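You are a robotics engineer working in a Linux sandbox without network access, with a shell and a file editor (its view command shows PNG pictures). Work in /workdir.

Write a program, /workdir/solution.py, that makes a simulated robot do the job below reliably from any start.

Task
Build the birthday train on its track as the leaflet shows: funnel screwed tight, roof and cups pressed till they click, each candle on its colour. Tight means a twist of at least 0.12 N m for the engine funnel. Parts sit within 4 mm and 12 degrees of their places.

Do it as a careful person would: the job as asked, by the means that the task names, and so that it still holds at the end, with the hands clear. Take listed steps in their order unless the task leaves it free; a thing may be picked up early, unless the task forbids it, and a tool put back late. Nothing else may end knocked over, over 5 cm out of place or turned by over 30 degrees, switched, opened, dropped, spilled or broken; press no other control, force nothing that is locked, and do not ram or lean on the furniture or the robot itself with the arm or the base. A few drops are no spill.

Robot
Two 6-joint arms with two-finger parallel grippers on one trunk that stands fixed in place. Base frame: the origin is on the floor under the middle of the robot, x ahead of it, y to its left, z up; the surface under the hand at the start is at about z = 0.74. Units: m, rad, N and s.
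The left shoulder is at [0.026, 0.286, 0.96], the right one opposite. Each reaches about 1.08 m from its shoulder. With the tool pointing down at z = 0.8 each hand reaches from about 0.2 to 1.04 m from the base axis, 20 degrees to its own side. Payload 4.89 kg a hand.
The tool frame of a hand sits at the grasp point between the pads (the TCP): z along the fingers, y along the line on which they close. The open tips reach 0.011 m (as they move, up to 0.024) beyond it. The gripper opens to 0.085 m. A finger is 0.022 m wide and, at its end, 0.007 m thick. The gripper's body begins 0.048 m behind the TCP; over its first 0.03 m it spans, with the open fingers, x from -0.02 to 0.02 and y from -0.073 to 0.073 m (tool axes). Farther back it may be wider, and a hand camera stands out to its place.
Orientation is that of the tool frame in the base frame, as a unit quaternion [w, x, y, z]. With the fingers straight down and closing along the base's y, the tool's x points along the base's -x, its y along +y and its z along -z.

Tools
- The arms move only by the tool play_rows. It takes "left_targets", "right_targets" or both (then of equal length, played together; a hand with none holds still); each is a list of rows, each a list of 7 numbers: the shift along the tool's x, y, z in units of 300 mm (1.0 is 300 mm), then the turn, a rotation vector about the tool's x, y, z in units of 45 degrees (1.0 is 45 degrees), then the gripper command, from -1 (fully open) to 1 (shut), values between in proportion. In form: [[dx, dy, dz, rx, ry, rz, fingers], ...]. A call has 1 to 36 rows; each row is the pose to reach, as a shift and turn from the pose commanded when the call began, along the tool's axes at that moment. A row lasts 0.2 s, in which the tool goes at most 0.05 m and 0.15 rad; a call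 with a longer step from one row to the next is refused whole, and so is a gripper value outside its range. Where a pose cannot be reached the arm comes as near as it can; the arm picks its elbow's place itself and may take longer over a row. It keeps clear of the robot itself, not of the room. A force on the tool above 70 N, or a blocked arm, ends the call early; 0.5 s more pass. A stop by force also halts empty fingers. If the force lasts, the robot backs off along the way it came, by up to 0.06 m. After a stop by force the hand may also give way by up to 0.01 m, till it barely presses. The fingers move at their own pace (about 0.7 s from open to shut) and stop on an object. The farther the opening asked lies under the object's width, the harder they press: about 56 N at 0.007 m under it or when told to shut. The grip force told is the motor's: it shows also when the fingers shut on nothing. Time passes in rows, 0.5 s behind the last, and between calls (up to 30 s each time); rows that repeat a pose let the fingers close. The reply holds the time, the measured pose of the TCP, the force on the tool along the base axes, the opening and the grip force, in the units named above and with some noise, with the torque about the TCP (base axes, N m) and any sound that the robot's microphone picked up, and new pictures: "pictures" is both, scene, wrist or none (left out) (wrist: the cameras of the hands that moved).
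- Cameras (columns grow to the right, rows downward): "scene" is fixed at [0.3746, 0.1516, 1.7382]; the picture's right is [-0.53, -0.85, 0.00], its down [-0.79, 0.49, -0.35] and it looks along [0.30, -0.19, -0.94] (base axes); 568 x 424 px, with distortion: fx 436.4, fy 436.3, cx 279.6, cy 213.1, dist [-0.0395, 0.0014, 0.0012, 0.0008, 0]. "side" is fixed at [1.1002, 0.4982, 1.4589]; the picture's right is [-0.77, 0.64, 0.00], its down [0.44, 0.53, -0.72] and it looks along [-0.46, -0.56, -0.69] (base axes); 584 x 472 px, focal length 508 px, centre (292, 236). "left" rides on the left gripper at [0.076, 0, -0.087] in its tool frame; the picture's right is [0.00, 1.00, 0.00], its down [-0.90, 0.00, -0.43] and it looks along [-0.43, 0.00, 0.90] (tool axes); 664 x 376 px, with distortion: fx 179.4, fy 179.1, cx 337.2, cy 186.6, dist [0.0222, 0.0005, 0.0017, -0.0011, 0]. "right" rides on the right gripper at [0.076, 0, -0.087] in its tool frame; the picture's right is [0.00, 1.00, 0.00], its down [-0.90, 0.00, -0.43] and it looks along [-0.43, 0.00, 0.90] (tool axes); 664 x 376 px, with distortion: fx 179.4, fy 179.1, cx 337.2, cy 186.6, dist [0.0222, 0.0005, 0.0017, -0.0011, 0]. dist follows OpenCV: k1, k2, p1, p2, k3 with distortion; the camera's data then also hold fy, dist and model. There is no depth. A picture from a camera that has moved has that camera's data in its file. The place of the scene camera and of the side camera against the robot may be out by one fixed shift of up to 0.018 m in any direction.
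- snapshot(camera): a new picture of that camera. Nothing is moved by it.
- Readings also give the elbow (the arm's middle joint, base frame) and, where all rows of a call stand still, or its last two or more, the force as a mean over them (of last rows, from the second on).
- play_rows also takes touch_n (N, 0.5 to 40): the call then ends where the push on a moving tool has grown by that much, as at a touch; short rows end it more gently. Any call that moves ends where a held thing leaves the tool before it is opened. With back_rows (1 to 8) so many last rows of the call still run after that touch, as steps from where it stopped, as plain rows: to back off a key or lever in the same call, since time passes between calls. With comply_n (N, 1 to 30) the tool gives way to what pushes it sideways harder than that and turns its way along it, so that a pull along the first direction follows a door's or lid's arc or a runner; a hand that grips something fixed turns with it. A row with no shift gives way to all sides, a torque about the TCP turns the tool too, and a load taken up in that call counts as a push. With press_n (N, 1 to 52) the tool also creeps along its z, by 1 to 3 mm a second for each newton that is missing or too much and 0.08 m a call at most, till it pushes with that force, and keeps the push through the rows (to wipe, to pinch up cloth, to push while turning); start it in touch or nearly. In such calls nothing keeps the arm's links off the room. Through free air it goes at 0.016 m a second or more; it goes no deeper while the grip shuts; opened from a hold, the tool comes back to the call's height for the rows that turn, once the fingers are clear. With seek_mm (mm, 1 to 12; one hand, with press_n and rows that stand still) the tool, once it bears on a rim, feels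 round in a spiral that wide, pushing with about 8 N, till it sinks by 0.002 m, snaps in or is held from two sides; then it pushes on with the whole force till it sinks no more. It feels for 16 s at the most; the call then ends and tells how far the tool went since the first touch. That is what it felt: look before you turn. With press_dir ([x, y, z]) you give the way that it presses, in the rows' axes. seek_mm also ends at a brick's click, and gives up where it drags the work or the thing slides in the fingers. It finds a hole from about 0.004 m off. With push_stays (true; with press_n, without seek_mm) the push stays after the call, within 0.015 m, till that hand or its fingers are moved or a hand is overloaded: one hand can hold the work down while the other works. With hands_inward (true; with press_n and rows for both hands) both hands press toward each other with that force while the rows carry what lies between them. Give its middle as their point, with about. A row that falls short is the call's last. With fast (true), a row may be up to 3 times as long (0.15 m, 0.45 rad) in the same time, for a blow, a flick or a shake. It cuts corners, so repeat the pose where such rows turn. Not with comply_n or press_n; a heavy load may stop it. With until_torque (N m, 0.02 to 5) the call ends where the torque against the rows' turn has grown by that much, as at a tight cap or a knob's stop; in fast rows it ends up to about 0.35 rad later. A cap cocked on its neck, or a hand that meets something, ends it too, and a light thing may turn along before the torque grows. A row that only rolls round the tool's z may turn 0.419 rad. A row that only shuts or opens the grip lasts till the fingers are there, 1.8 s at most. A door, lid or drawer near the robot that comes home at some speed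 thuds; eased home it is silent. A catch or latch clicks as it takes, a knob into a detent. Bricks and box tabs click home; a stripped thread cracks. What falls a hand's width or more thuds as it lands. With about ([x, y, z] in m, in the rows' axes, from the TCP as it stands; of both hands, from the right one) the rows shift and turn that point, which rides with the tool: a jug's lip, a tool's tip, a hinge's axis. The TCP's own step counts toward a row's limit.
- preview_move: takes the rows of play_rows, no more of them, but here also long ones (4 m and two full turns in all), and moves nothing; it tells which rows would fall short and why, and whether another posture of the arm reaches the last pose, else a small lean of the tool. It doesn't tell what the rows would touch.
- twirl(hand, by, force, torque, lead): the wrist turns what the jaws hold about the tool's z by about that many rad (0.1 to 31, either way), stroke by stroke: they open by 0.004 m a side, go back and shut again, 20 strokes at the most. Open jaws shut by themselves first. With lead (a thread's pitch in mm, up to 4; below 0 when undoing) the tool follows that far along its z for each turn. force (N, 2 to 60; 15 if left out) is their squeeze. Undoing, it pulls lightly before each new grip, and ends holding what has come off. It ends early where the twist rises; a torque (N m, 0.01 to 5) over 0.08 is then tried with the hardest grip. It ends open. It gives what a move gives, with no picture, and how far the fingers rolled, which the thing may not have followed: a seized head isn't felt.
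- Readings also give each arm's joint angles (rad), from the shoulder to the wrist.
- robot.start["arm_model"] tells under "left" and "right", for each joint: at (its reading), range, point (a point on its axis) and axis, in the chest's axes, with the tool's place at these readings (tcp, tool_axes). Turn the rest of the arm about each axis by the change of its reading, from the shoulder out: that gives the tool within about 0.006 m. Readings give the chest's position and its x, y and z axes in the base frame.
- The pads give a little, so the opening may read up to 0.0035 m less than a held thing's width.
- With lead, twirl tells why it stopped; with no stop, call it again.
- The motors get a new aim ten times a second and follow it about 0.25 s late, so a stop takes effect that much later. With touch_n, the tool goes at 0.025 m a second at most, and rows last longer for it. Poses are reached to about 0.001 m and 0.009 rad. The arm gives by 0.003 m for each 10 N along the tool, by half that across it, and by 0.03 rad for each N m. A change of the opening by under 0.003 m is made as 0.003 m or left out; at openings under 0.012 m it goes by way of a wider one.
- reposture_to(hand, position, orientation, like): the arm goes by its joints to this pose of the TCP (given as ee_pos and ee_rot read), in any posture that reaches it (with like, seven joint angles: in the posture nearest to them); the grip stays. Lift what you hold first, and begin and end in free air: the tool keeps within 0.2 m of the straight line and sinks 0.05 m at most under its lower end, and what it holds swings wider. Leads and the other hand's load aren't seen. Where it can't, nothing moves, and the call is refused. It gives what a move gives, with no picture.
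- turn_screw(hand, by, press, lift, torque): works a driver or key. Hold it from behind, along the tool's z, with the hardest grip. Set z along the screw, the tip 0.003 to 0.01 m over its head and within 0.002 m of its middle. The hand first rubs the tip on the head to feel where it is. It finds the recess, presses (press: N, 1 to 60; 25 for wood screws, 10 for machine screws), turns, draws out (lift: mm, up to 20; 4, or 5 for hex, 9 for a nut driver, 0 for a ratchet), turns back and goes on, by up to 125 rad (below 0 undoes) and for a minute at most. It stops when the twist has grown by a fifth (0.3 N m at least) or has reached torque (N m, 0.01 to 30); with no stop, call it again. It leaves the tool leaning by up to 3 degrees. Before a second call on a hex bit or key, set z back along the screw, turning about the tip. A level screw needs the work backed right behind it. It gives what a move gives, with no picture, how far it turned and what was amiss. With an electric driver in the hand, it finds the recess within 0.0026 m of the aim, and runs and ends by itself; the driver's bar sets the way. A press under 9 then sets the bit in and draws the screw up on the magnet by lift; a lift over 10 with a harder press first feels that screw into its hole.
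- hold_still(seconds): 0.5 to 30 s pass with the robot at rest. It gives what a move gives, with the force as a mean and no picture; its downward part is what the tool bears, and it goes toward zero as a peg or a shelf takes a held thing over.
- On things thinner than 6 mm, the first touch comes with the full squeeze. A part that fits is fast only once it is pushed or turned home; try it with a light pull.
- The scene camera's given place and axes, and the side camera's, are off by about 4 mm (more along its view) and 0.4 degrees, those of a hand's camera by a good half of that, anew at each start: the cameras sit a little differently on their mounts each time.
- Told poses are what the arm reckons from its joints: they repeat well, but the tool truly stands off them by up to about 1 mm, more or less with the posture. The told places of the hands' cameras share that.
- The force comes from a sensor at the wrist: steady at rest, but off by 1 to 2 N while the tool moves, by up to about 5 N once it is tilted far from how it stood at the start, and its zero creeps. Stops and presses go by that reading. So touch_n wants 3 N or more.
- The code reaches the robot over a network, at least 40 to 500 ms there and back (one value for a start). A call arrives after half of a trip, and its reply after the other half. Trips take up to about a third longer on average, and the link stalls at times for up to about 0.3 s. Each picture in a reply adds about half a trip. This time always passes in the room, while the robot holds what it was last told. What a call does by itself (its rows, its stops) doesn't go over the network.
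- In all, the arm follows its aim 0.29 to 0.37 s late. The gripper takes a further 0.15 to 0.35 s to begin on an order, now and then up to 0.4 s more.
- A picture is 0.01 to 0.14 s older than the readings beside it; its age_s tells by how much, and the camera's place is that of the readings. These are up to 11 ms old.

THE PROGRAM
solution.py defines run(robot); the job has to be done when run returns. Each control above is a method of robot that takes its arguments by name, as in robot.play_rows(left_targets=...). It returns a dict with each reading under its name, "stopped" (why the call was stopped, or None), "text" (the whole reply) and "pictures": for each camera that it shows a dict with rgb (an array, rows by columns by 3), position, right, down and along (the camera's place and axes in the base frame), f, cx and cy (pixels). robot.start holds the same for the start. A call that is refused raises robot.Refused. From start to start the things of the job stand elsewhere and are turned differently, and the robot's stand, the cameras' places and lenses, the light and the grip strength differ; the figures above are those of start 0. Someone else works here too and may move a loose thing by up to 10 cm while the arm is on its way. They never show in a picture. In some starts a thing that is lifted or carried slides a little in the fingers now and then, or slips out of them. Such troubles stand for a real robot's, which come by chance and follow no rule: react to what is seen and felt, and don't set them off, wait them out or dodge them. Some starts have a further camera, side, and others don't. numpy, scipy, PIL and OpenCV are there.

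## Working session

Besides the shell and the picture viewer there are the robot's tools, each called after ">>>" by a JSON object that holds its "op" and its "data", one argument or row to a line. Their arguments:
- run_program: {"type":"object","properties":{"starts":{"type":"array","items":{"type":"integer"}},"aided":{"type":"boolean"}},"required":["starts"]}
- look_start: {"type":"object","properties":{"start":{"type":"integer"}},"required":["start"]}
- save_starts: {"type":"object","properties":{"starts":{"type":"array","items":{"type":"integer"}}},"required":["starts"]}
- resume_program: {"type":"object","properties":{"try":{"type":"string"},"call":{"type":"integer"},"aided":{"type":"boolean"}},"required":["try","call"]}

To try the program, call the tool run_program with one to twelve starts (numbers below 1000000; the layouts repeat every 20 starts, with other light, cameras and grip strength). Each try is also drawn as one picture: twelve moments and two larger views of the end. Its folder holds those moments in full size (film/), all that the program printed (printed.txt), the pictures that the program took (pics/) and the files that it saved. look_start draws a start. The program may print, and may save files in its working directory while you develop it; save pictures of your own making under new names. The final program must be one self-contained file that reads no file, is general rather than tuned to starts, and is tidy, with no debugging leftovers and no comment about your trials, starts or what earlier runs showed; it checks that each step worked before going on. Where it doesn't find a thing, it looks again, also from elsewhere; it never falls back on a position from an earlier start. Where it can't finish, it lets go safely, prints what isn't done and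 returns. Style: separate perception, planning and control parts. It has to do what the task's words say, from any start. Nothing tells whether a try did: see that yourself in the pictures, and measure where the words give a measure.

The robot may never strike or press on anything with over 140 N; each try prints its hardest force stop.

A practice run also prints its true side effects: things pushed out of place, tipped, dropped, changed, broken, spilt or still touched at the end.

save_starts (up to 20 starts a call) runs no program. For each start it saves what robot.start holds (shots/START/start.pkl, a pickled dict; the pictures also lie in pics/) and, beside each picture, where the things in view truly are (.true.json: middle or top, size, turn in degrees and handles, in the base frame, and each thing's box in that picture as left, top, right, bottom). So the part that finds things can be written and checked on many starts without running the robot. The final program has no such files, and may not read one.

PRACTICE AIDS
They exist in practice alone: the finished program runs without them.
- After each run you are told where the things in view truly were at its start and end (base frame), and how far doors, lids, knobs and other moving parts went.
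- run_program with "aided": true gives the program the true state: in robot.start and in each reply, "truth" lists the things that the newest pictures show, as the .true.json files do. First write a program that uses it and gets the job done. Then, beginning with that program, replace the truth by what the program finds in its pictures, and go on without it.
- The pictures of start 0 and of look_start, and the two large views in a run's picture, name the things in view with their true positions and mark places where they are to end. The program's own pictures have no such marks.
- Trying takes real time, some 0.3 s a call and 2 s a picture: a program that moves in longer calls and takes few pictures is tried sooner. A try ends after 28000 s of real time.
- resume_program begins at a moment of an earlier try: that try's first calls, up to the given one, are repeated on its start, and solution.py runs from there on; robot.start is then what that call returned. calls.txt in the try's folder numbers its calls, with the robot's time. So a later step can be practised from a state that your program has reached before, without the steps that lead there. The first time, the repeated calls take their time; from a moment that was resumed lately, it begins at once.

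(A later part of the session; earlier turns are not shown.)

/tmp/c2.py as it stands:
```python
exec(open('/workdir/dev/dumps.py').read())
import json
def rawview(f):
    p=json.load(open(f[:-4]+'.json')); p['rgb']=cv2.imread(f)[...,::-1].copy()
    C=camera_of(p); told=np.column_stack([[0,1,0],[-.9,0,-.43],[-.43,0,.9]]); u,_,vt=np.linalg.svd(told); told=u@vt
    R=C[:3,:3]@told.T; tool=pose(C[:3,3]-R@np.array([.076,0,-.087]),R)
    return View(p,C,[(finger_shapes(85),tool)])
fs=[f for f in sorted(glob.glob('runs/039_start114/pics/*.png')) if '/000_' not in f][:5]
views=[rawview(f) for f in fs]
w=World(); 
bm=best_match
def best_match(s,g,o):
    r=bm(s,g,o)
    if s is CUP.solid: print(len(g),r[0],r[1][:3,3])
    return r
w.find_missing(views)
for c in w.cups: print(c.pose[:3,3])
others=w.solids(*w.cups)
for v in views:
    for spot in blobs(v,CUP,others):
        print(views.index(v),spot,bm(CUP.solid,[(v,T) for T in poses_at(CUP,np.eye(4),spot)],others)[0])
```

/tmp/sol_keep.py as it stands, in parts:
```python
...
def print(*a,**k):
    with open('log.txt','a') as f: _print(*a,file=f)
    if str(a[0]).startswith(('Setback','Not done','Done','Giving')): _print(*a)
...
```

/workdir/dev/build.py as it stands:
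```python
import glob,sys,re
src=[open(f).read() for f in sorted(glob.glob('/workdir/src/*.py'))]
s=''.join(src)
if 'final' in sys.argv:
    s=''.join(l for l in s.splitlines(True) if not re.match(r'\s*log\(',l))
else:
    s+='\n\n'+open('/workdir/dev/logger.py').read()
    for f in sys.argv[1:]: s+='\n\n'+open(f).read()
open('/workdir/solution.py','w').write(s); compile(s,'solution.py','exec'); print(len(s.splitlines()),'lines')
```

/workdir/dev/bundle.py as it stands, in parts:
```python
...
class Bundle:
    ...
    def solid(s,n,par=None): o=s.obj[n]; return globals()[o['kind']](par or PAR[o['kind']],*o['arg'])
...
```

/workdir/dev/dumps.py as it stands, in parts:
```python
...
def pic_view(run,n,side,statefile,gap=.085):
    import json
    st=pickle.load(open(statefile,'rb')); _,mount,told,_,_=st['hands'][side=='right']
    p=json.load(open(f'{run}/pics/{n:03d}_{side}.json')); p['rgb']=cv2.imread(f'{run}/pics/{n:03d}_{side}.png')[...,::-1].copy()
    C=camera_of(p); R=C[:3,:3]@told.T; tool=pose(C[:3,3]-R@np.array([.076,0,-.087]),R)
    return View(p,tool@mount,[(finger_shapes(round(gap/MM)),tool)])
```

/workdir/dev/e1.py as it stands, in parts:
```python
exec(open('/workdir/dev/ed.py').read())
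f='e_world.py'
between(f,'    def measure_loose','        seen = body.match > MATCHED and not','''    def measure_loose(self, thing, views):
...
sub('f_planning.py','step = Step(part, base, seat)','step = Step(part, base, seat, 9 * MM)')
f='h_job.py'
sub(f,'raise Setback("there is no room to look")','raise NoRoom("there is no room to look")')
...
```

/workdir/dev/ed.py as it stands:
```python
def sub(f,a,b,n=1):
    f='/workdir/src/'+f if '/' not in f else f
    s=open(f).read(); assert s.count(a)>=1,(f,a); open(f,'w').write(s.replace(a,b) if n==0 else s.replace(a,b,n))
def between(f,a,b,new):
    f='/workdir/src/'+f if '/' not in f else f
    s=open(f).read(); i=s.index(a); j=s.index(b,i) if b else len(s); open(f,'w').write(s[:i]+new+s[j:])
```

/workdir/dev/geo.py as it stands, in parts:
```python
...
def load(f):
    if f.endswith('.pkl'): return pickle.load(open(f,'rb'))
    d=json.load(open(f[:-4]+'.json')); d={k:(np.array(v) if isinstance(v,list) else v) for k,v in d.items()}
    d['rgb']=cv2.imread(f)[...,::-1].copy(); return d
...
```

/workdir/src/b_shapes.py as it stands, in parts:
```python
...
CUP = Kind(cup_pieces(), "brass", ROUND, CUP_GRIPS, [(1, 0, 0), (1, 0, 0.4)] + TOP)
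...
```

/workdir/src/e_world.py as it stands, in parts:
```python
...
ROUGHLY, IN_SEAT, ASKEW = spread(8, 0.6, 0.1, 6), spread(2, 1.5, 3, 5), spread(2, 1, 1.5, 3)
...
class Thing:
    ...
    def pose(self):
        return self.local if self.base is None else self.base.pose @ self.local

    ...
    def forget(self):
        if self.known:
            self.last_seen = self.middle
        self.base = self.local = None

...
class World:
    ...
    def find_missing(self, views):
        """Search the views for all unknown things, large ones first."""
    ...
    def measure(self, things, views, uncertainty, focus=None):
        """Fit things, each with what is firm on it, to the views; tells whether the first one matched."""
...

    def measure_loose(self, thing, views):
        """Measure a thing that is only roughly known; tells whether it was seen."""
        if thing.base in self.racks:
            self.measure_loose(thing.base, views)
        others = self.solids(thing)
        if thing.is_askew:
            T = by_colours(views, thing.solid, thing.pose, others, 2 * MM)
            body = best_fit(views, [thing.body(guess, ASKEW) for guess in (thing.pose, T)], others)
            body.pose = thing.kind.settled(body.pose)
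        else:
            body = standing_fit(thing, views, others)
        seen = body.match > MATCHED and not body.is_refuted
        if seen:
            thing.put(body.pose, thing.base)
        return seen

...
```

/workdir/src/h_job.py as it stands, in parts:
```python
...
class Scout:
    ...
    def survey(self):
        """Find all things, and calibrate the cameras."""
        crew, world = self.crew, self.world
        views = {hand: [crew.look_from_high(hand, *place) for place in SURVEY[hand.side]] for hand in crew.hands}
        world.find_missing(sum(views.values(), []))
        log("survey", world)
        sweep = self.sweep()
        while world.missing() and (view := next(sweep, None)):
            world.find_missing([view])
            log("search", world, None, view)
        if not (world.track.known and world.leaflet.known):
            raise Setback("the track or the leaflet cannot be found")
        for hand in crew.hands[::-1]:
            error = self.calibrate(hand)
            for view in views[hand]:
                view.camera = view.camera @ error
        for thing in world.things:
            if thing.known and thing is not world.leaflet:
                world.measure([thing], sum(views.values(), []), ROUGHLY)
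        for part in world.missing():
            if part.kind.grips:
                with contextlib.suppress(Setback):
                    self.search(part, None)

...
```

View /workdir/view/a.png

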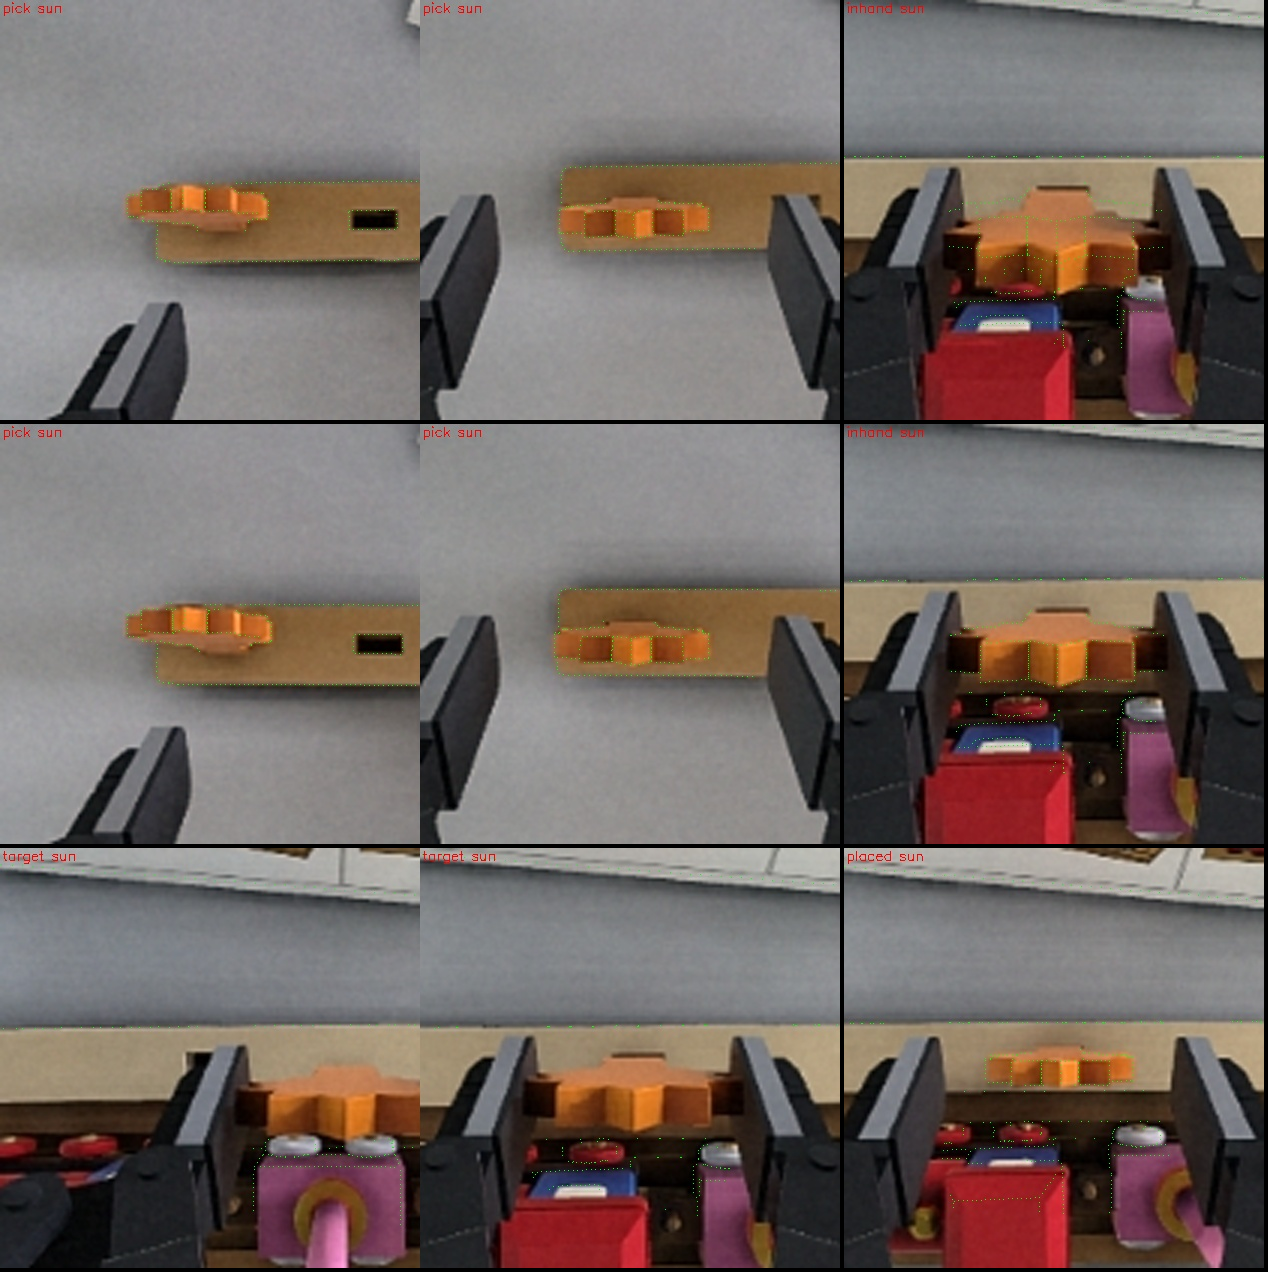

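```bash
cd /workdir && python - <<'EOF'
exec(open('dev/ed.py').read())
sub('h_job.py','''        for thing in world.things:
            if thing.known and thing is not world.leaflet:
                world.measure([thing], sum(views.values(), []), ROUGHLY)
''','''        world.measure_all(sum(views.values(), []))
''')
sub('e_world.py','''    def measure_loose(self, thing, views):''','''    def measure_all(self, views):
        """Measure all things. Two cups that then stand in one place are the same, so the other is searched for."""
        for thing in self.things:
            if thing.known and thing is not self.leaflet:
                self.measure([thing], views, ROUGHLY)
        for first, second in itertools.combinations(self.cups, 2):
            if first.known and second.known and np.linalg.norm(first.middle - second.middle) < CUP.solid.radius:
                second.forget()
        self.find_missing(views)

    def measure_loose(self, thing, views):''')
EOF
cat >> /tmp/c2.py <<'EOF'
print('--'); 
st=pickle.load(open('runs/039_start114/state22.pkl','rb'))
views=[pic_view('runs/039_start114',int(f.split('/')[-1][:3]),f.split('_')[-1][:-4],'runs/039_start114/state22.pkl') for f in fs]
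w.measure_all(views)
for c in w.cups: print(c.pose[:3,3])
EOF
python /tmp/c2.py | sed -n '/^--/,$p'; python dev/build.py; cat src/f_planning.py
```

```text
--
8 0.804629823221589 [0.7573 0.1026 0.74  ]
[ 0.7969 -0.1538  0.7402]
[ 0.7808 -0.5268  0.74  ]
[ 0.7539 -0.2725  0.7398]
[0.7573 0.1026 0.74  ]
2495 lines


# =============================================================================
# Planning: reach, routes and grasps
# =============================================================================

FULL_GAP = 0.085
MAX_ROLL = 2.9
MAX_TILT = 62 * DEG
LINK_RADIUS = 0.065
PAD_WIDTH = 0.022
SKEW_PENALTY = 15
LYING_DROP = 4 * MM
TALL = 69 * MM


class Setback(Exception):
    """Something did not go as it should; the step can be tried again."""


class NoRoom(Setback):
    """A move was not begun, since things are in its way."""


class NoGrasp(Setback):
    """A part cannot be taken as it lies."""


class Arm:
    """The reach of a six-joint arm. A tool pose is also given by position, direction and roll."""

    def __init__(self, model, chest):
        points, axes = apply(chest, model["point"]), np.array(model["axis"]) @ chest[:3, :3].T
        self.base = points[0]
        self.span = sum(np.linalg.norm(np.cross(points[b] - points[a], axes[1])) for a, b in ((1, 3), (3, 4)))
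        self.offset = (points[6] - points[0]) @ axes[1]
        self.link = abs((points[6] - points[4]) @ axes[5])
        self.hand_length = abs((apply(chest, model["tcp"]) - points[5]) @ axes[6])

    def wrist(self, position, direction):
        """The reach that is left, the direction of the wrist's link, and the wrist's two first joints."""
        centre = position - self.hand_length * direction
        x, y, z = centre - self.base
        radial = np.sqrt(max(x * x + y * y - self.offset ** 2, 1e-6))
        pan = np.arctan2(y, x) - np.arctan2(self.offset, radial)
        out, across = np.array([np.cos(pan), np.sin(pan), 0]), np.array([-np.sin(pan), np.cos(pan), 0])
        link = unit((direction @ out) * UP - direction[2] * out)
        joint = centre - self.link * link
        slack = self.span - np.hypot(radial - self.link * link @ out, z - self.link * link[2])
        return slack, link, np.array([joint, joint - self.offset * across])

    def slack_and_roll(self, T):
        slack, link, _ = self.wrist(T[:3, 3], T[:3, 2])
        return slack, np.arctan2(-link @ T[:3, 1], -link @ T[:3, 0])

    def tool_pose(self, position, direction=-UP, roll=0.0):
        """The pose, drawn in toward the shoulder as far as it takes to reach it."""
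        position = np.array(position, float)
        for _ in range(4):
            slack, link, _ = self.wrist(position, direction)
            if slack > 3 * MM:
                break
            position += unit((self.base - position) * (1, 1, 0)) * (6 * MM - slack)
        x = turn(-roll * direction) @ -link
        return pose(position, np.column_stack([x, np.cross(direction, x), direction]))

    def within_reach(self, T):
        return self.tool_pose(T[:3, 3], T[:3, 2], self.slack_and_roll(T)[1])

    def between(self, A, B, step):
        """Poses from A (left out) to B that do not cross the stop of the last joint."""
        rolls = [self.slack_and_roll(T)[1] for T in (A, B)]
        swing = abs(rolls[1] - rolls[0]) + angle_between(A[:3, 2], B[:3, 2])
        count = 1 + int(max(np.linalg.norm(B[:3, 3] - A[:3, 3]), swing / 7) / step)
        poses = []
        for share in np.linspace(0, 1, count + 1)[1:]:
            mix = A + share * (B - A)
            poses.append(self.tool_pose(mix[:3, 3], unit(mix[:3, 2]), rolls[0] + share * (rolls[1] - rolls[0])))
        return poses

    def is_clear(self, T, gap, obstacles, margin, load=None, floor=1.5 * MM):
        """Whether the arm reaches a pose, with hand, wrist and load away from everything."""
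        slack, _, joints = self.wrist(T[:3, 3], T[:3, 2])
        headroom = joints[:, 2].min() - LINK_RADIUS - TABLE_Z
        if slack < 2 * MM or headroom < 0.05:
            return False
        if any(solid.is_near(apply(inverse(P), joints), LINK_RADIUS + (0.02 if headroom < 0.1 else 0))
               for solid, P in obstacles if solid.radius > 0.15 or headroom < 0.1):
            return False
        moving = [(hand_shape(round(gap / MM)), T)] + ([(load.solid, T @ load.local)] if load else [])
        return not any(lowest(solid, P) < TABLE_Z + floor or touches(solid, P, obstacles, margin)
                       for solid, P in moving)

    def route(self, start, goal, gap, obstacles, load=None):
        """The corners of the lowest clear way up, across and down. An empty hand stays above any loose thing."""
        far = np.linalg.norm((goal - start)[:2, 3]) > 0.12
        floor = 0.085 if far and not load else 0.012
        levels = min(start[2, 3], goal[2, 3]) + np.array([0, 0.02, 0.04, 0.06, 0.09, 0.12, 0.16, 0.22, 0.3])
        for margin, back, level in itertools.product((14 * MM, 4 * MM), (0, 0.15), levels):
            A, B = (raised(T, max(level - T[2, 3], 0)) for T in (start, goal))
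            corners = [A] + [shifted(T, (-back, 0, 0)) for T in (A, B) if back] + [B]
            across = (T for a, b in zip(corners, corners[1:]) for T in self.between(a, b, 0.02))
            upright = self.between(start, A, 0.02)[:-1] + self.between(B, goal, 0.02)
            if (all(self.is_clear(T, gap, obstacles, margin, load, floor) for T in across)
                    and all(self.is_clear(T, gap, obstacles, 0, load, 0) for T in upright)):
                return corners + [goal]
        raise NoRoom("there is no clear way for the hand")


class Grasp:
    """The tool's pose in a part's frame.

    A skew grasp gets a part out of a tight spot; the pads then turn it into the `settled` grasp.
    """

    def __init__(self, solid, grip, tool, penalty):
        self.solid, self.grip, self.tool, self.penalty = solid, grip, tool, penalty
        self.width, self.settled = grip.width * MM, self

    def skewed(self, yaw, lean):
        spin = (yaw * UP + lean * np.cross(self.tool[:3, 1], UP)) * DEG
        tool = nudged(self.tool, np.r_[0, 0, 0, spin], np.array(self.grip.point) * MM)
        grasp = Grasp(self.solid, self.grip, tool, self.penalty + SKEW_PENALTY + abs(yaw) / 4 + lean ** 2 / 25)
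        angle = np.linalg.norm(spin)
        grasp.width, grasp.settled = self.width / np.cos(angle) + PAD_WIDTH * np.tan(angle), self
        return grasp

    @property
    def pivot(self):
        """The middle of the pads' contact, in the tool frame."""
        return apply(inverse(self.tool), np.array(self.grip.point) * MM)

    def is_sound(self):
        """Whether nothing else of the part stands in the way of the closing fingers."""
        return not touches(hand_shape(round(self.width / MM) + 3), self.tool, [(self.solid, np.eye(4))], 0.1 * MM)


@functools.lru_cache(None)
def grasps_of(kind):
    """Each grip from all sides: with the pads' middle, with a corner as it may take near the table, or skew."""
    grasps = []
    skews = list(itertools.product((0,) if kind.turns == ROUND else (0, -16, 16, -32, 32), (0, -10, 10, -18, 18)))[1:]
    for grip, angle, side in itertools.product(kind.grips, np.arange(0, 360, 10) * DEG, (1, -1)):
        k = "xyz".index(grip.axis)
        y = side * np.eye(3)[k]
        z = turn(y * angle) @ np.eye(3)[(k + 1) % 3]
        axes = np.column_stack([np.cross(y, z), y, z])
        for aside, depth, penalty in (-8.5, min(grip.depth, 2), 4), (8.5, min(grip.depth, 2), 4), (0, grip.depth, 0):
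            position = (grip.point + axes @ (aside, 0, depth)) * MM - tip_of(grip.width * MM) * z
            grasps.append(Grasp(kind.solid, grip, pose(position, axes), grip.penalty + penalty))
        if grip.penalty < 2:
            grasps += [grasps[-1].skewed(*skew) for skew in skews]
    return sorted(grasps, key=lambda grasp: grasp.penalty)


def backed(tool, height):
    """A tool pose drawn up by some height, in the plane of its pads."""
    up = UP - tool[:3, 1] * tool[2, 1]
    return shifted(tool, height * up / up[2])


def clear_height(solid, T, obstacles):
    """How far a part has to rise to be free of what it sits in."""
    return next((h for h in np.arange(2, 100, 2) * MM if not touches(solid, raised(T, h), obstacles, 0.1 * MM)), 0.1)


@dataclass
class Hold:
    """One way to hold a part where it is or will be: `part` is its pose, turned within its symmetry."""
    cost: float
    part: np.ndarray
    tool: np.ndarray
    lift: float
    opening: float = 0.0


class Station:
    """A pose of a part, and the ways in which the hands can hold it there; to be turned, only along its axis."""

    def __init__(self, part, T, obstacles, plays, turned=False):
        self.part, self.obstacles, self.plays, self.turned = part, obstacles, plays, turned
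        self.poses = T @ np.array(part.kind.symmetries)
        self.options, self.checked, self.snags = {}, {}, ()

    def lift(self):
        return clear_height(self.part.solid, self.poses[0], self.obstacles) + 14 * MM

    def holds(self, hand, grasp):
        """The holds within reach, cheapest first."""
        key = hand, grasp
        if key not in self.options:
            holds = []
            tools = self.poses @ grasp.tool
            tilts = np.arccos(np.clip(-tools[:, 2, 2], -1, 1))
            steep = (tilts < MAX_TILT) & (np.abs(tools[:, 2, 1]) < 0.7)
            steep &= not self.turned or np.abs(grasp.tool[:2, 2:]).max() < 1 * MM
            for T, tool, tilt in zip(self.poses[steep], tools[steep], tilts[steep]):
                slack, roll = hand.arm.slack_and_roll(raised(tool, self.lift))
                if slack > 4 * MM and abs(roll) < MAX_ROLL:
                    cost = (tilt / (20 * DEG)) ** 2 + 2 * max(-tool[2, 0], 0) + 0.05 * roll ** 2
                    cost += 20 * max(0.04 - slack, 0) + 400 * max(0.012 - slack, 0) - slack
                    cost += 20 * tool[2, 1] ** 2 - 0.5 * hand.is_above(tool)
                    cost += 3 * sum(abs(tool[:3, 1] @ across) > 0.87 for across in self.snags)
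                    holds.append(Hold(cost, T, tool, self.lift))
            self.options[key] = sorted(holds, key=lambda hold: hold.cost)
        return self.options[key]

    def least_cost(self, hand, grasp):
        """A lower bound, as far as is known yet, of what holding with a grasp costs."""
        hold = self.checked.get((hand, grasp), next(iter(self.holds(hand, grasp)), None))
        return hold.cost if hold else np.inf

    def clear_hold(self, hand, grasp):
        """The cheapest hold with room for the open fingers, or None."""
        key = hand, grasp
        if key not in self.checked:
            tries = [(hold.cost + penalty, hold, grasp.width + 2 * play, margin)
                     for hold in self.holds(hand, grasp) for play, margin, penalty in self.plays]
            self.checked[key] = next((Hold(cost, hold.part, hold.tool, hold.lift, gap)
                                      for cost, hold, gap, margin in sorted(tries, key=lambda t: t[0])
                                      if self.has_room(hand.arm, hold, grasp.width, gap, margin)), None)
        return self.checked[key]

    def has_room(self, arm, hold, width, gap, margin):
        way = [(backed(hold.tool, h), g) for h, g in ((0, gap), (0, width), (0.02, gap), (self.lift, gap))]
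        opened, itself = hand_shape(round(gap / MM)), [(self.part.solid, hold.part)]
        return (gap <= FULL_GAP and all(arm.is_clear(T, g, self.obstacles, margin) for T, g in way)
                and not any(touches(opened, backed(hold.tool, h), itself, 1 * MM) for h in np.arange(0, 0.06, 0.01)))


@dataclass
class Step:
    """A part goes to a `seat` on a base or the table; a vehicle's eye goes over the pin of the one `ahead`.

    A part that stops less than `play` above its seat has not caught on a rim. `screwed` is its turn on a thread.
    """
    part: Thing
    base: Thing
    seat: np.ndarray
    play: float = 7 * MM
    finish: str = "rest"
    ahead: Thing = None
    screwed: float = 0.0
    seated: bool = False
    done: bool = False

    @property
    def references(self):
        return [thing for thing in (self.base, self.ahead) if thing]

    def goal(self):
        seat = self.seat.copy()
        if self.ahead:
            pin = apply(inverse(self.base.pose) @ self.ahead.pose, (self.ahead.kind.coupling, 0, 0))
            coupled = pin[0] + self.part.kind.coupling
            seat[:2, 3] = np.clip(seat[0, 3], coupled - 0.25 * MM, coupled + 0.25 * MM), 0.6 * pin[1]
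        return self.base.pose @ seat if self.base else seat


def steps_of(world, wagon_colours, figure_colours):
    """The steps of the leaflet, in its order."""
    track, chassis = world.track, world.chassis
    wagons = [world.wagons[colour] for colour in wagon_colours]
    steps = [Step(chassis, track, at(62, 0, 11), 2 * MM),
             Step(world.cab, chassis, at(32, 0, 22), 5 * MM, "slide"),
             Step(world.boiler, chassis, at(-22, 0, 22), 5 * MM, "slide"),
             Step(world.funnel, chassis, at(-22, 0, 52.3), 4.5 * MM, "screw"),
             Step(world.roof, chassis, at(32, 0, 62), 3.5 * MM, "click")]
    steps += [Step(wagon, track, at(164 + 80 * k, 0, 11), 2 * MM, ahead=ahead)
              for k, (wagon, ahead) in enumerate(zip(wagons, [chassis] + wagons))]
    steps += [Step(cup, wagon, at(0, 0, 17.2), 4 * MM, "click") for cup, wagon in zip(world.cups, wagons)]
    steps += [Step(world.candles[colour], cup, at(0, 0, 3)) for colour, cup in zip(wagon_colours, world.cups)]
    slots = list(zip(figure_colours, TRACK_SLOTS))
    return steps + [Step(world.figures[colour], track, at(*slot), 9 * MM) for colour, slot in reversed(slots)]


@dataclass
class Transfer:
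    """One hand takes a part and carries out a step with it."""
    cost: float
    step: Step
    hand: object
    grasp: Grasp
    pick: Hold
    place: Hold


class Planner:
    """Chooses hand and grasp, with a stopover where no one grasp serves at both ends."""

    # The play of the open fingers, the margin to other things, and what such a tight fit costs.
    TAKING = (9 * MM, 6 * MM, 0.0), (5 * MM, 3 * MM, 0.7), (3 * MM, 1 * MM, 2.5), (19 * MM, 6 * MM, 2.6)
    LEAVING = (4 * MM, 1.2 * MM, 0.0), (2.5 * MM, 0.8 * MM, 1.0)

    def __init__(self, world, hands):
        self.world, self.hands = world, hands
        self.snags = []  # The lines along which the open fingers met something at the present part.
        self.tight_spots = []  # Where parts lay that could not be grasped.

    def station(self, part, T, plays, turned=False):
        return Station(part, T, self.world.solids(part), plays, turned)

    def stations_of(self, stopover):
        """Where a part is let go at a stopover, and where it is taken up again."""
        part, T = stopover.part, stopover.goal()
        there = self.station(part, T, self.TAKING)
        return there, there if T[2, 2] > 0.98 else self.station(part, part.kind.settled(T, 2 * LYING_DROP), self.TAKING)

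    def direct(self, source, target, step, limit, skew):
        """The cheapest transfer from one station to another with a single grasp, if it costs under a limit."""
        best = None
        for penalty, grasps in itertools.groupby(grasps_of(step.part.kind), lambda grasp: grasp.penalty):
            if penalty - 1 > limit or (penalty > SKEW_PENALTY and not skew):
                break
            pairs = [(source.least_cost(hand, grasp) + target.least_cost(hand, grasp.settled) + penalty, hand, grasp)
                     for grasp in grasps for hand in self.hands if source.least_cost(hand, grasp) < limit]
            for bound, hand, grasp in sorted(pairs, key=lambda pair: pair[0]):
                pick = bound < limit and grasp.is_sound and source.clear_hold(hand, grasp)
                place = pick and target.clear_hold(hand, grasp.settled)
                if place and pick.cost + place.cost + penalty < limit:
                    limit = pick.cost + place.cost + penalty
                    best = Transfer(limit, step, hand, grasp.settled, pick, place)
        return best

    def poking(self, part, spot, shift=(0, 0, 0)):
        """A hand, and a pose in which its shut fingertips touch a spot and can then be shifted; or None."""
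        others = self.world.solids(part)
        hands = sorted(self.hands, key=lambda hand: np.linalg.norm(hand.pose[:3, 3] - spot))
        for tilt, hand in itertools.product((0, 10, 20, 30), hands):
            direction = unit(-UP + np.tan(tilt * DEG) * unit((spot - hand.arm.base) * (1, 1, 0)))
            for roll in (hand.arm.slack_and_roll(hand.pose)[1], *sorted(np.arange(-2.4, 2.5, 0.3), key=abs)):
                T = hand.arm.tool_pose(spot - tip_of(0) * direction, direction, roll)
                way = line(raised(T, 15 * MM), T, 0.01) + line(T, shifted(T, shift), 0.015)
                if (np.linalg.norm(apply(T, (0, 0, tip_of(0))) - spot) < 1 * MM
                        and abs(hand.arm.slack_and_roll(way[-1])[1]) < MAX_ROLL
                        and all(hand.arm.is_clear(P, 0, others, 1 * MM) for P in [raised(T, 15 * MM)] + way)):
                    return hand, T
        return None

    def dragging(self, part):
        """A hand, its pose on top of a part, and the shift that drags the part to where there is more room."""
        solid, others = part.solid, self.world.solids(part)
        points = apply(part.pose, solid.outline)
        middle = points.mean(0)
        spot = np.r_[middle[:2], points[np.linalg.norm((points - middle)[:, :2], axis=1) < 0.014, 2].max()]
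        self.tight_spots.append(middle)

        def merit(shift):
            room = np.min([other.distance(apply(inverse(T), points[::5] + shift)) for other, T in others], axis=0)
            far = np.linalg.norm((middle + shift)[:2] - (0.55, 0))
            tried = np.exp(-np.linalg.norm(self.tight_spots - (middle + shift), axis=1) / 0.01).sum()
            return np.minimum(room, 0.06).mean() - 0.05 * far - 0.02 * np.linalg.norm(shift) - 0.02 * tried

        def is_free(shift):
            return not touches(solid, shifted(part.pose, shift), others, -2 * MM)

        directions = [turn_z(angle * DEG) @ self.world.track.pose[:3, 0] for angle in range(0, 360, 5)]
        shifts = [shift for direction in directions
                  for shift in itertools.takewhile(is_free, np.outer(np.arange(0.01, 0.3, 0.01), direction))]
        if lowest(solid, part.pose) < TABLE_Z + 4 * MM:
            for shift in sorted(shifts, key=merit, reverse=True)[:200]:
                if poke := self.poking(part, spot, shift):
                    return *poke, shift
        raise Setback(f"the {part.name} can be neither grasped nor dragged")

    def free_spot(self, part, near):
        """A roomy place on the table near a point."""
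        xs, ys = np.arange(0.4, 0.8, 0.02), np.arange(-0.4, 0.41, 0.02)
        spots = np.array([(x, y, TABLE_Z + 0.01) for x in xs for y in ys])
        room = np.min([solid.distance(apply(inverse(T), spots)) for solid, T in self.world.solids(part)], axis=0)
        rank = np.linalg.norm(spots[:, :2] - near, axis=1) + 8 * np.maximum(part.solid.radius + 0.045 - room, 0)
        return spots[rank.argmin()]

    def stopovers(self, part):
        """Steps that only put a part down, the upright ones first, each with what that costs."""
        world, kind = self.world, part.kind
        if part in world.figures.values():
            for slot, facing in itertools.product(TRACK_SLOTS, kind.facings):
                step = Step(part, world.track, at(*slot) @ facing, 9 * MM)
                if all(np.linalg.norm((f.pose - step.goal())[:3, 3]) > 0.02 for f in world.figures.values() if f.known):
                    yield 2, step
        spots = {tuple(self.free_spot(part, (0.58, y))) for y in (0, np.clip(part.middle[1], -0.2, 0.2))}
        for rest in sorted(kind.rests, key=lambda rest: -rest[2, 2]):
            height, lying = highest(part.solid, rest), rest[2, 2] < 0.98
            extra = 10 if height > TALL else 6 if lying else 3
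            if rest[2, 2] > part.pose[2, 2] - 0.5:
                for spot in sorted(spots):
                    for T in list(poses_at(kind, rest, spot))[::2]:
                        yield extra, Step(part, None, raised(T, LYING_DROP * lying))

    def plan(self, step):
        """The first transfer of the cheapest chain that carries out a step."""
        part = step.part
        target = self.station(part, step.goal(), self.LEAVING, step.finish == "screw")
        stopovers = functools.cache(lambda: [(*pair, *self.stations_of(pair[1])) for pair in self.stopovers(part)])

        def chain(source, least_upright, limit):
            skew = source is start
            best = self.direct(source, target, step, limit, skew and part.kind.grips[0].width * MM < THIN)
            limit = best.cost if best else limit
            for extra, stopover, arrival, departure in stopovers() if limit > 6 else ():
                upright = stopover.seat[2, 2]
                first = upright > least_upright and self.direct(source, arrival, stopover, limit - extra, skew)
                rest = first and chain(departure, upright + 0.1, limit - extra - first.cost)
                if rest:
                    first.cost = limit = first.cost + extra + rest.cost
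                    best = first
            return best

        start = self.station(part, part.pose, self.TAKING)
        start.snags = self.snags
        for most in (SKEW_PENALTY, 3 * SKEW_PENALTY, np.inf):
            transfer = chain(start, -2, most)
            if transfer:
                return transfer
        raise NoGrasp(f"no grasp brings the {part.name} to its place")
```

```bash
cd /workdir && cat src/g_control.py; cat dev/chk.py; python dev/chk.py 039 | tail -30
```

```text
# =============================================================================
# Control: one hand
# =============================================================================

CLEAR_Z = TABLE_Z + 0.14
MOST_ROWS = 36


def tool_of(reading, side):
    w, x, y, z = reading[f"{side}_ee_rot"]
    return pose(reading[f"{side}_ee_pos"], Rotation.from_quat([x, y, z, w]).as_matrix())


def camera_of(picture):
    u, _, vt = np.linalg.svd(np.column_stack([picture["right"], picture["down"], picture["along"]]))
    return pose(picture["position"], u @ vt)


class Link:
    """The connection to the robot, its newest readings, and whether a click was heard."""

    def __init__(self, robot):
        self.robot, self.reading, self.clicked = robot, robot.start, False

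    def call(self, name, **arguments):
        try:
            self.reading = getattr(self.robot, name)(**arguments)
        except self.robot.Refused as refusal:
            raise Setback(f"the robot refused {name}: {refusal}") from refusal
        self.clicked |= bool(re.search("heard.*(snap|click)", self.reading["text"]))
        return self.reading


class Hand:
    """One arm with its gripper and camera."""
    known = True

    def __init__(self, link, side):
        start = link.reading
        self.link, self.side = link, side
        self.arm = Arm(start["arm_model"][side], pose(start["chest position"], np.array(start["chest axes"]).T))
        self.mount = inverse(self.pose) @ camera_of(start["pictures"][side])
        self.told_mount = self.mount[:3, :3]
        self.home = self.arm.tool_pose((0.42, np.copysign(0.52, self.arm.base[1]), TABLE_Z + 0.33))
        self.asked_gap, self.load = FULL_GAP, None

    @property
    def pose(self):
        return tool_of(self.link.reading, self.side)

    @property
    def gap(self):
        return self.link.reading[f"{self.side}_finger_gap"]

    @property
    def force(self):
        return np.array(self.link.reading[f"{self.side}_force"])

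    @property
    def spread(self):
        """The widest that the fingers are or are about to be."""
        return max(self.gap, self.asked_gap)

    @property
    def shape(self):
        return hand_shape(round(self.spread / MM))

    @property
    def is_gripping(self):
        return self.gap > self.asked_gap + 2 * MM

    def over(self, part, tool, room=0.02):
        """The tool pose over `tool` at which the fingertips are clear of a part."""
        return self.arm.within_reach(backed(tool, highest(part.solid, part.pose) + room - lowest(self.shape, tool)))

    def is_above(self, T):
        return abs(T[2, 1]) < 0.8 and is_within(self.pose, backed(T, self.pose[2, 3] - T[2, 3]), 0.025, 12 * DEG)

    def play(self, poses, **options):
        """Go through tool poses in one call; tells why it stopped early, if it did."""
        steps = inverse(self.pose) @ np.array(poses)
        fingers = float(np.clip(1 - 2 * self.asked_gap / FULL_GAP, -1, 1))
        rows = [[*(T[:3, 3] / 0.3).tolist(), *(rotvec_of(T) / (45 * DEG)).tolist(), fingers] for T in steps]
        stopped = self.link.call("play_rows", **{f"{self.side}_targets": rows}, **options)["stopped"]
        if self.load and not self.is_gripping:
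            raise Setback(f"the {self.load.name} slipped out of the fingers")
        return stopped

    def follow(self, corners, look=False):
        """Go from corner to corner through free air; may end with a picture, which it returns."""
        fast = self.load is None
        rows, last = [], self.pose
        for corner in corners:
            across = np.linalg.norm((corner - last)[:2, 3]) > 0.03 or not is_within(last, corner, np.inf, 0.3)
            limits = (0.09, 0.3) if fast and across else (0.045, 0.135)
            if not is_within(last, corner, 0.2 * MM, 0.1 * DEG):
                rows += thinned([last] + self.arm.between(last, corner, 6 * MM), *limits)
                rows += rows[-1:]
                last = corner
        rows += [rows[-1] if rows else last] * (look or not rows)
        while rows:
            chunk = list(itertools.takewhile(lambda T: is_within(self.pose, T, np.inf, 2.6), rows[:MOST_ROWS]))
            rows = rows[len(chunk):]
            stopped = self.play(chunk, fast=fast, pictures="wrist" if look and not rows else "none")
            if stopped:
                raise Setback(f"the {self.side} hand was stopped: {stopped}")
        return self.view() if look else None

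    def rise(self):
        self.follow([self.arm.within_reach(raised(self.pose, max(CLEAR_Z + 5 * MM - self.pose[2, 3], 0)))])

    def move(self, goal):
        """A short move, corrected until the hand stands at the goal."""
        for _ in range(2):
            if not is_within(self.pose, goal, 0.4 * MM, 0.3 * DEG):
                self.follow([goal])

    def feel(self, goal, step, force):
        """Move straight until the goal or a touch; tells whether something was touched."""
        rows = line(self.pose, goal, step)
        return any(self.play(rows[k:k + MOST_ROWS], touch_n=force) for k in range(0, len(rows), MOST_ROWS))

    def press(self, force, direction=-UP, shift=None, **options):
        """Push with a force for a moment, and then on while the tool is shifted."""
        rows = [self.pose] * 5 + ([] if shift is None else line(self.pose, shifted(self.pose, shift), 0.01))
        self.play(rows, press_n=force, press_dir=(unit(direction) @ self.pose[:3, :3]).tolist(), **options)

    def twirl(self, angle, lead, torque):
        """Turn a part on its thread; tells how far the fingers rolled, and whether the torque was reached."""
        text = self.link.call("twirl", hand=self.side, by=angle, force=20, torque=torque, lead=lead / MM)["text"]
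        self.asked_gap = self.gap
        rolled = re.search(r"fingers rolled: (-?[\d.]+)", text)
        return float(rolled[1]) if rolled else 0.0, "torque asked" in text

    def set_gap(self, gap):
        if abs(gap - self.asked_gap) > 0.5 * MM:
            self.asked_gap = gap
            self.play([self.pose])

    def view(self):
        picture = self.link.reading["pictures"][self.side]
        tool = pose(self.pose[:3, 3], camera_of(picture)[:3, :3] @ self.told_mount.T)
        view = View(picture, tool @ self.mount, [(finger_shapes(round(self.gap / MM)), tool)])
        if self.load:
            view.blockers.append((self.load.solid, self.load.pose))
        return view

    def facing(self, target, direction, roll, distance, angle=10 * DEG):
        """The tool pose from which the camera sees a point, `angle` off the tool's axis toward the fingers."""
        T = self.arm.tool_pose(target - 0.1 * direction, direction, roll)
        sight = self.mount[:3, 3] + distance * np.array([-np.sin(angle), 0, np.cos(angle)])
        return self.arm.tool_pose(target - T[:3, :3] @ sight, direction, self.arm.slack_and_roll(T)[1])


def is_within(A, B, distance, angle):
    return np.linalg.norm((A - B)[:3, 3]) <= distance and (A[:3, :3] * B[:3, :3]).sum() >= 1 + 2 * np.cos(angle)


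def thinned(path, distance, angle):
    """The fewest poses of a dense path (its start left out) whose steps keep within limits."""
    kept = [path[0]]
    for T, following in zip(path[1:], path[2:]):
        if not is_within(kept[-1], following, distance, angle):
            kept.append(T)
    return kept[1:] + path[-1:]
# prints setbacks and the slow steps of runs
import sys,re,glob
for f in [f for p in sys.argv[1:] for f in sorted(glob.glob(f'/workdir/runs/{p}*/log.txt'))]:
    L=open(f).read().split('\n'); last=0; part='survey'; out=[]
    for l in L:
        m=re.match(r'-- (.*) seen',l)
        if m: part=m.group(1)
        m=re.match(r'  t (\S+) cpu (\S+) call (\d+)',l)
        if m:
            c=int(m.group(3))
            if c-last>29: out.append(f'{part}:{last}-{c}')
            last=c
        if l.startswith('Setback'): out.append(l[9:])
    print(f.split('/')[-2],out)
039_start104 ['chassis:22-54', 'the boiler slipped out of the fingers', 'boiler:67-133', 'the teal wagon slipped out of the fingers', 'the teal wagon slipped out of the fingers', 'teal wagon:189-237']
039_start105 ['the chassis slipped out of the fingers', 'number:307-343', 'sun:343-399']
039_start106 ['funnel:64-102']
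039_start107 []
039_start108 ['sun:320-350']
039_start109 []
039_start110 ['the cup 4 slipped out of the fingers', 'cup 4:220-263']
039_start111 ['the pink wagon slipped out of the fingers']
039_start112 []
039_start113 []
039_start114 ['cup 3:219-254', 'the cup 4 is not where it was', 'cup 4:254-353', 'the sun does not sit well in the fingers', 'sun:432-487']
039_start93 []
```

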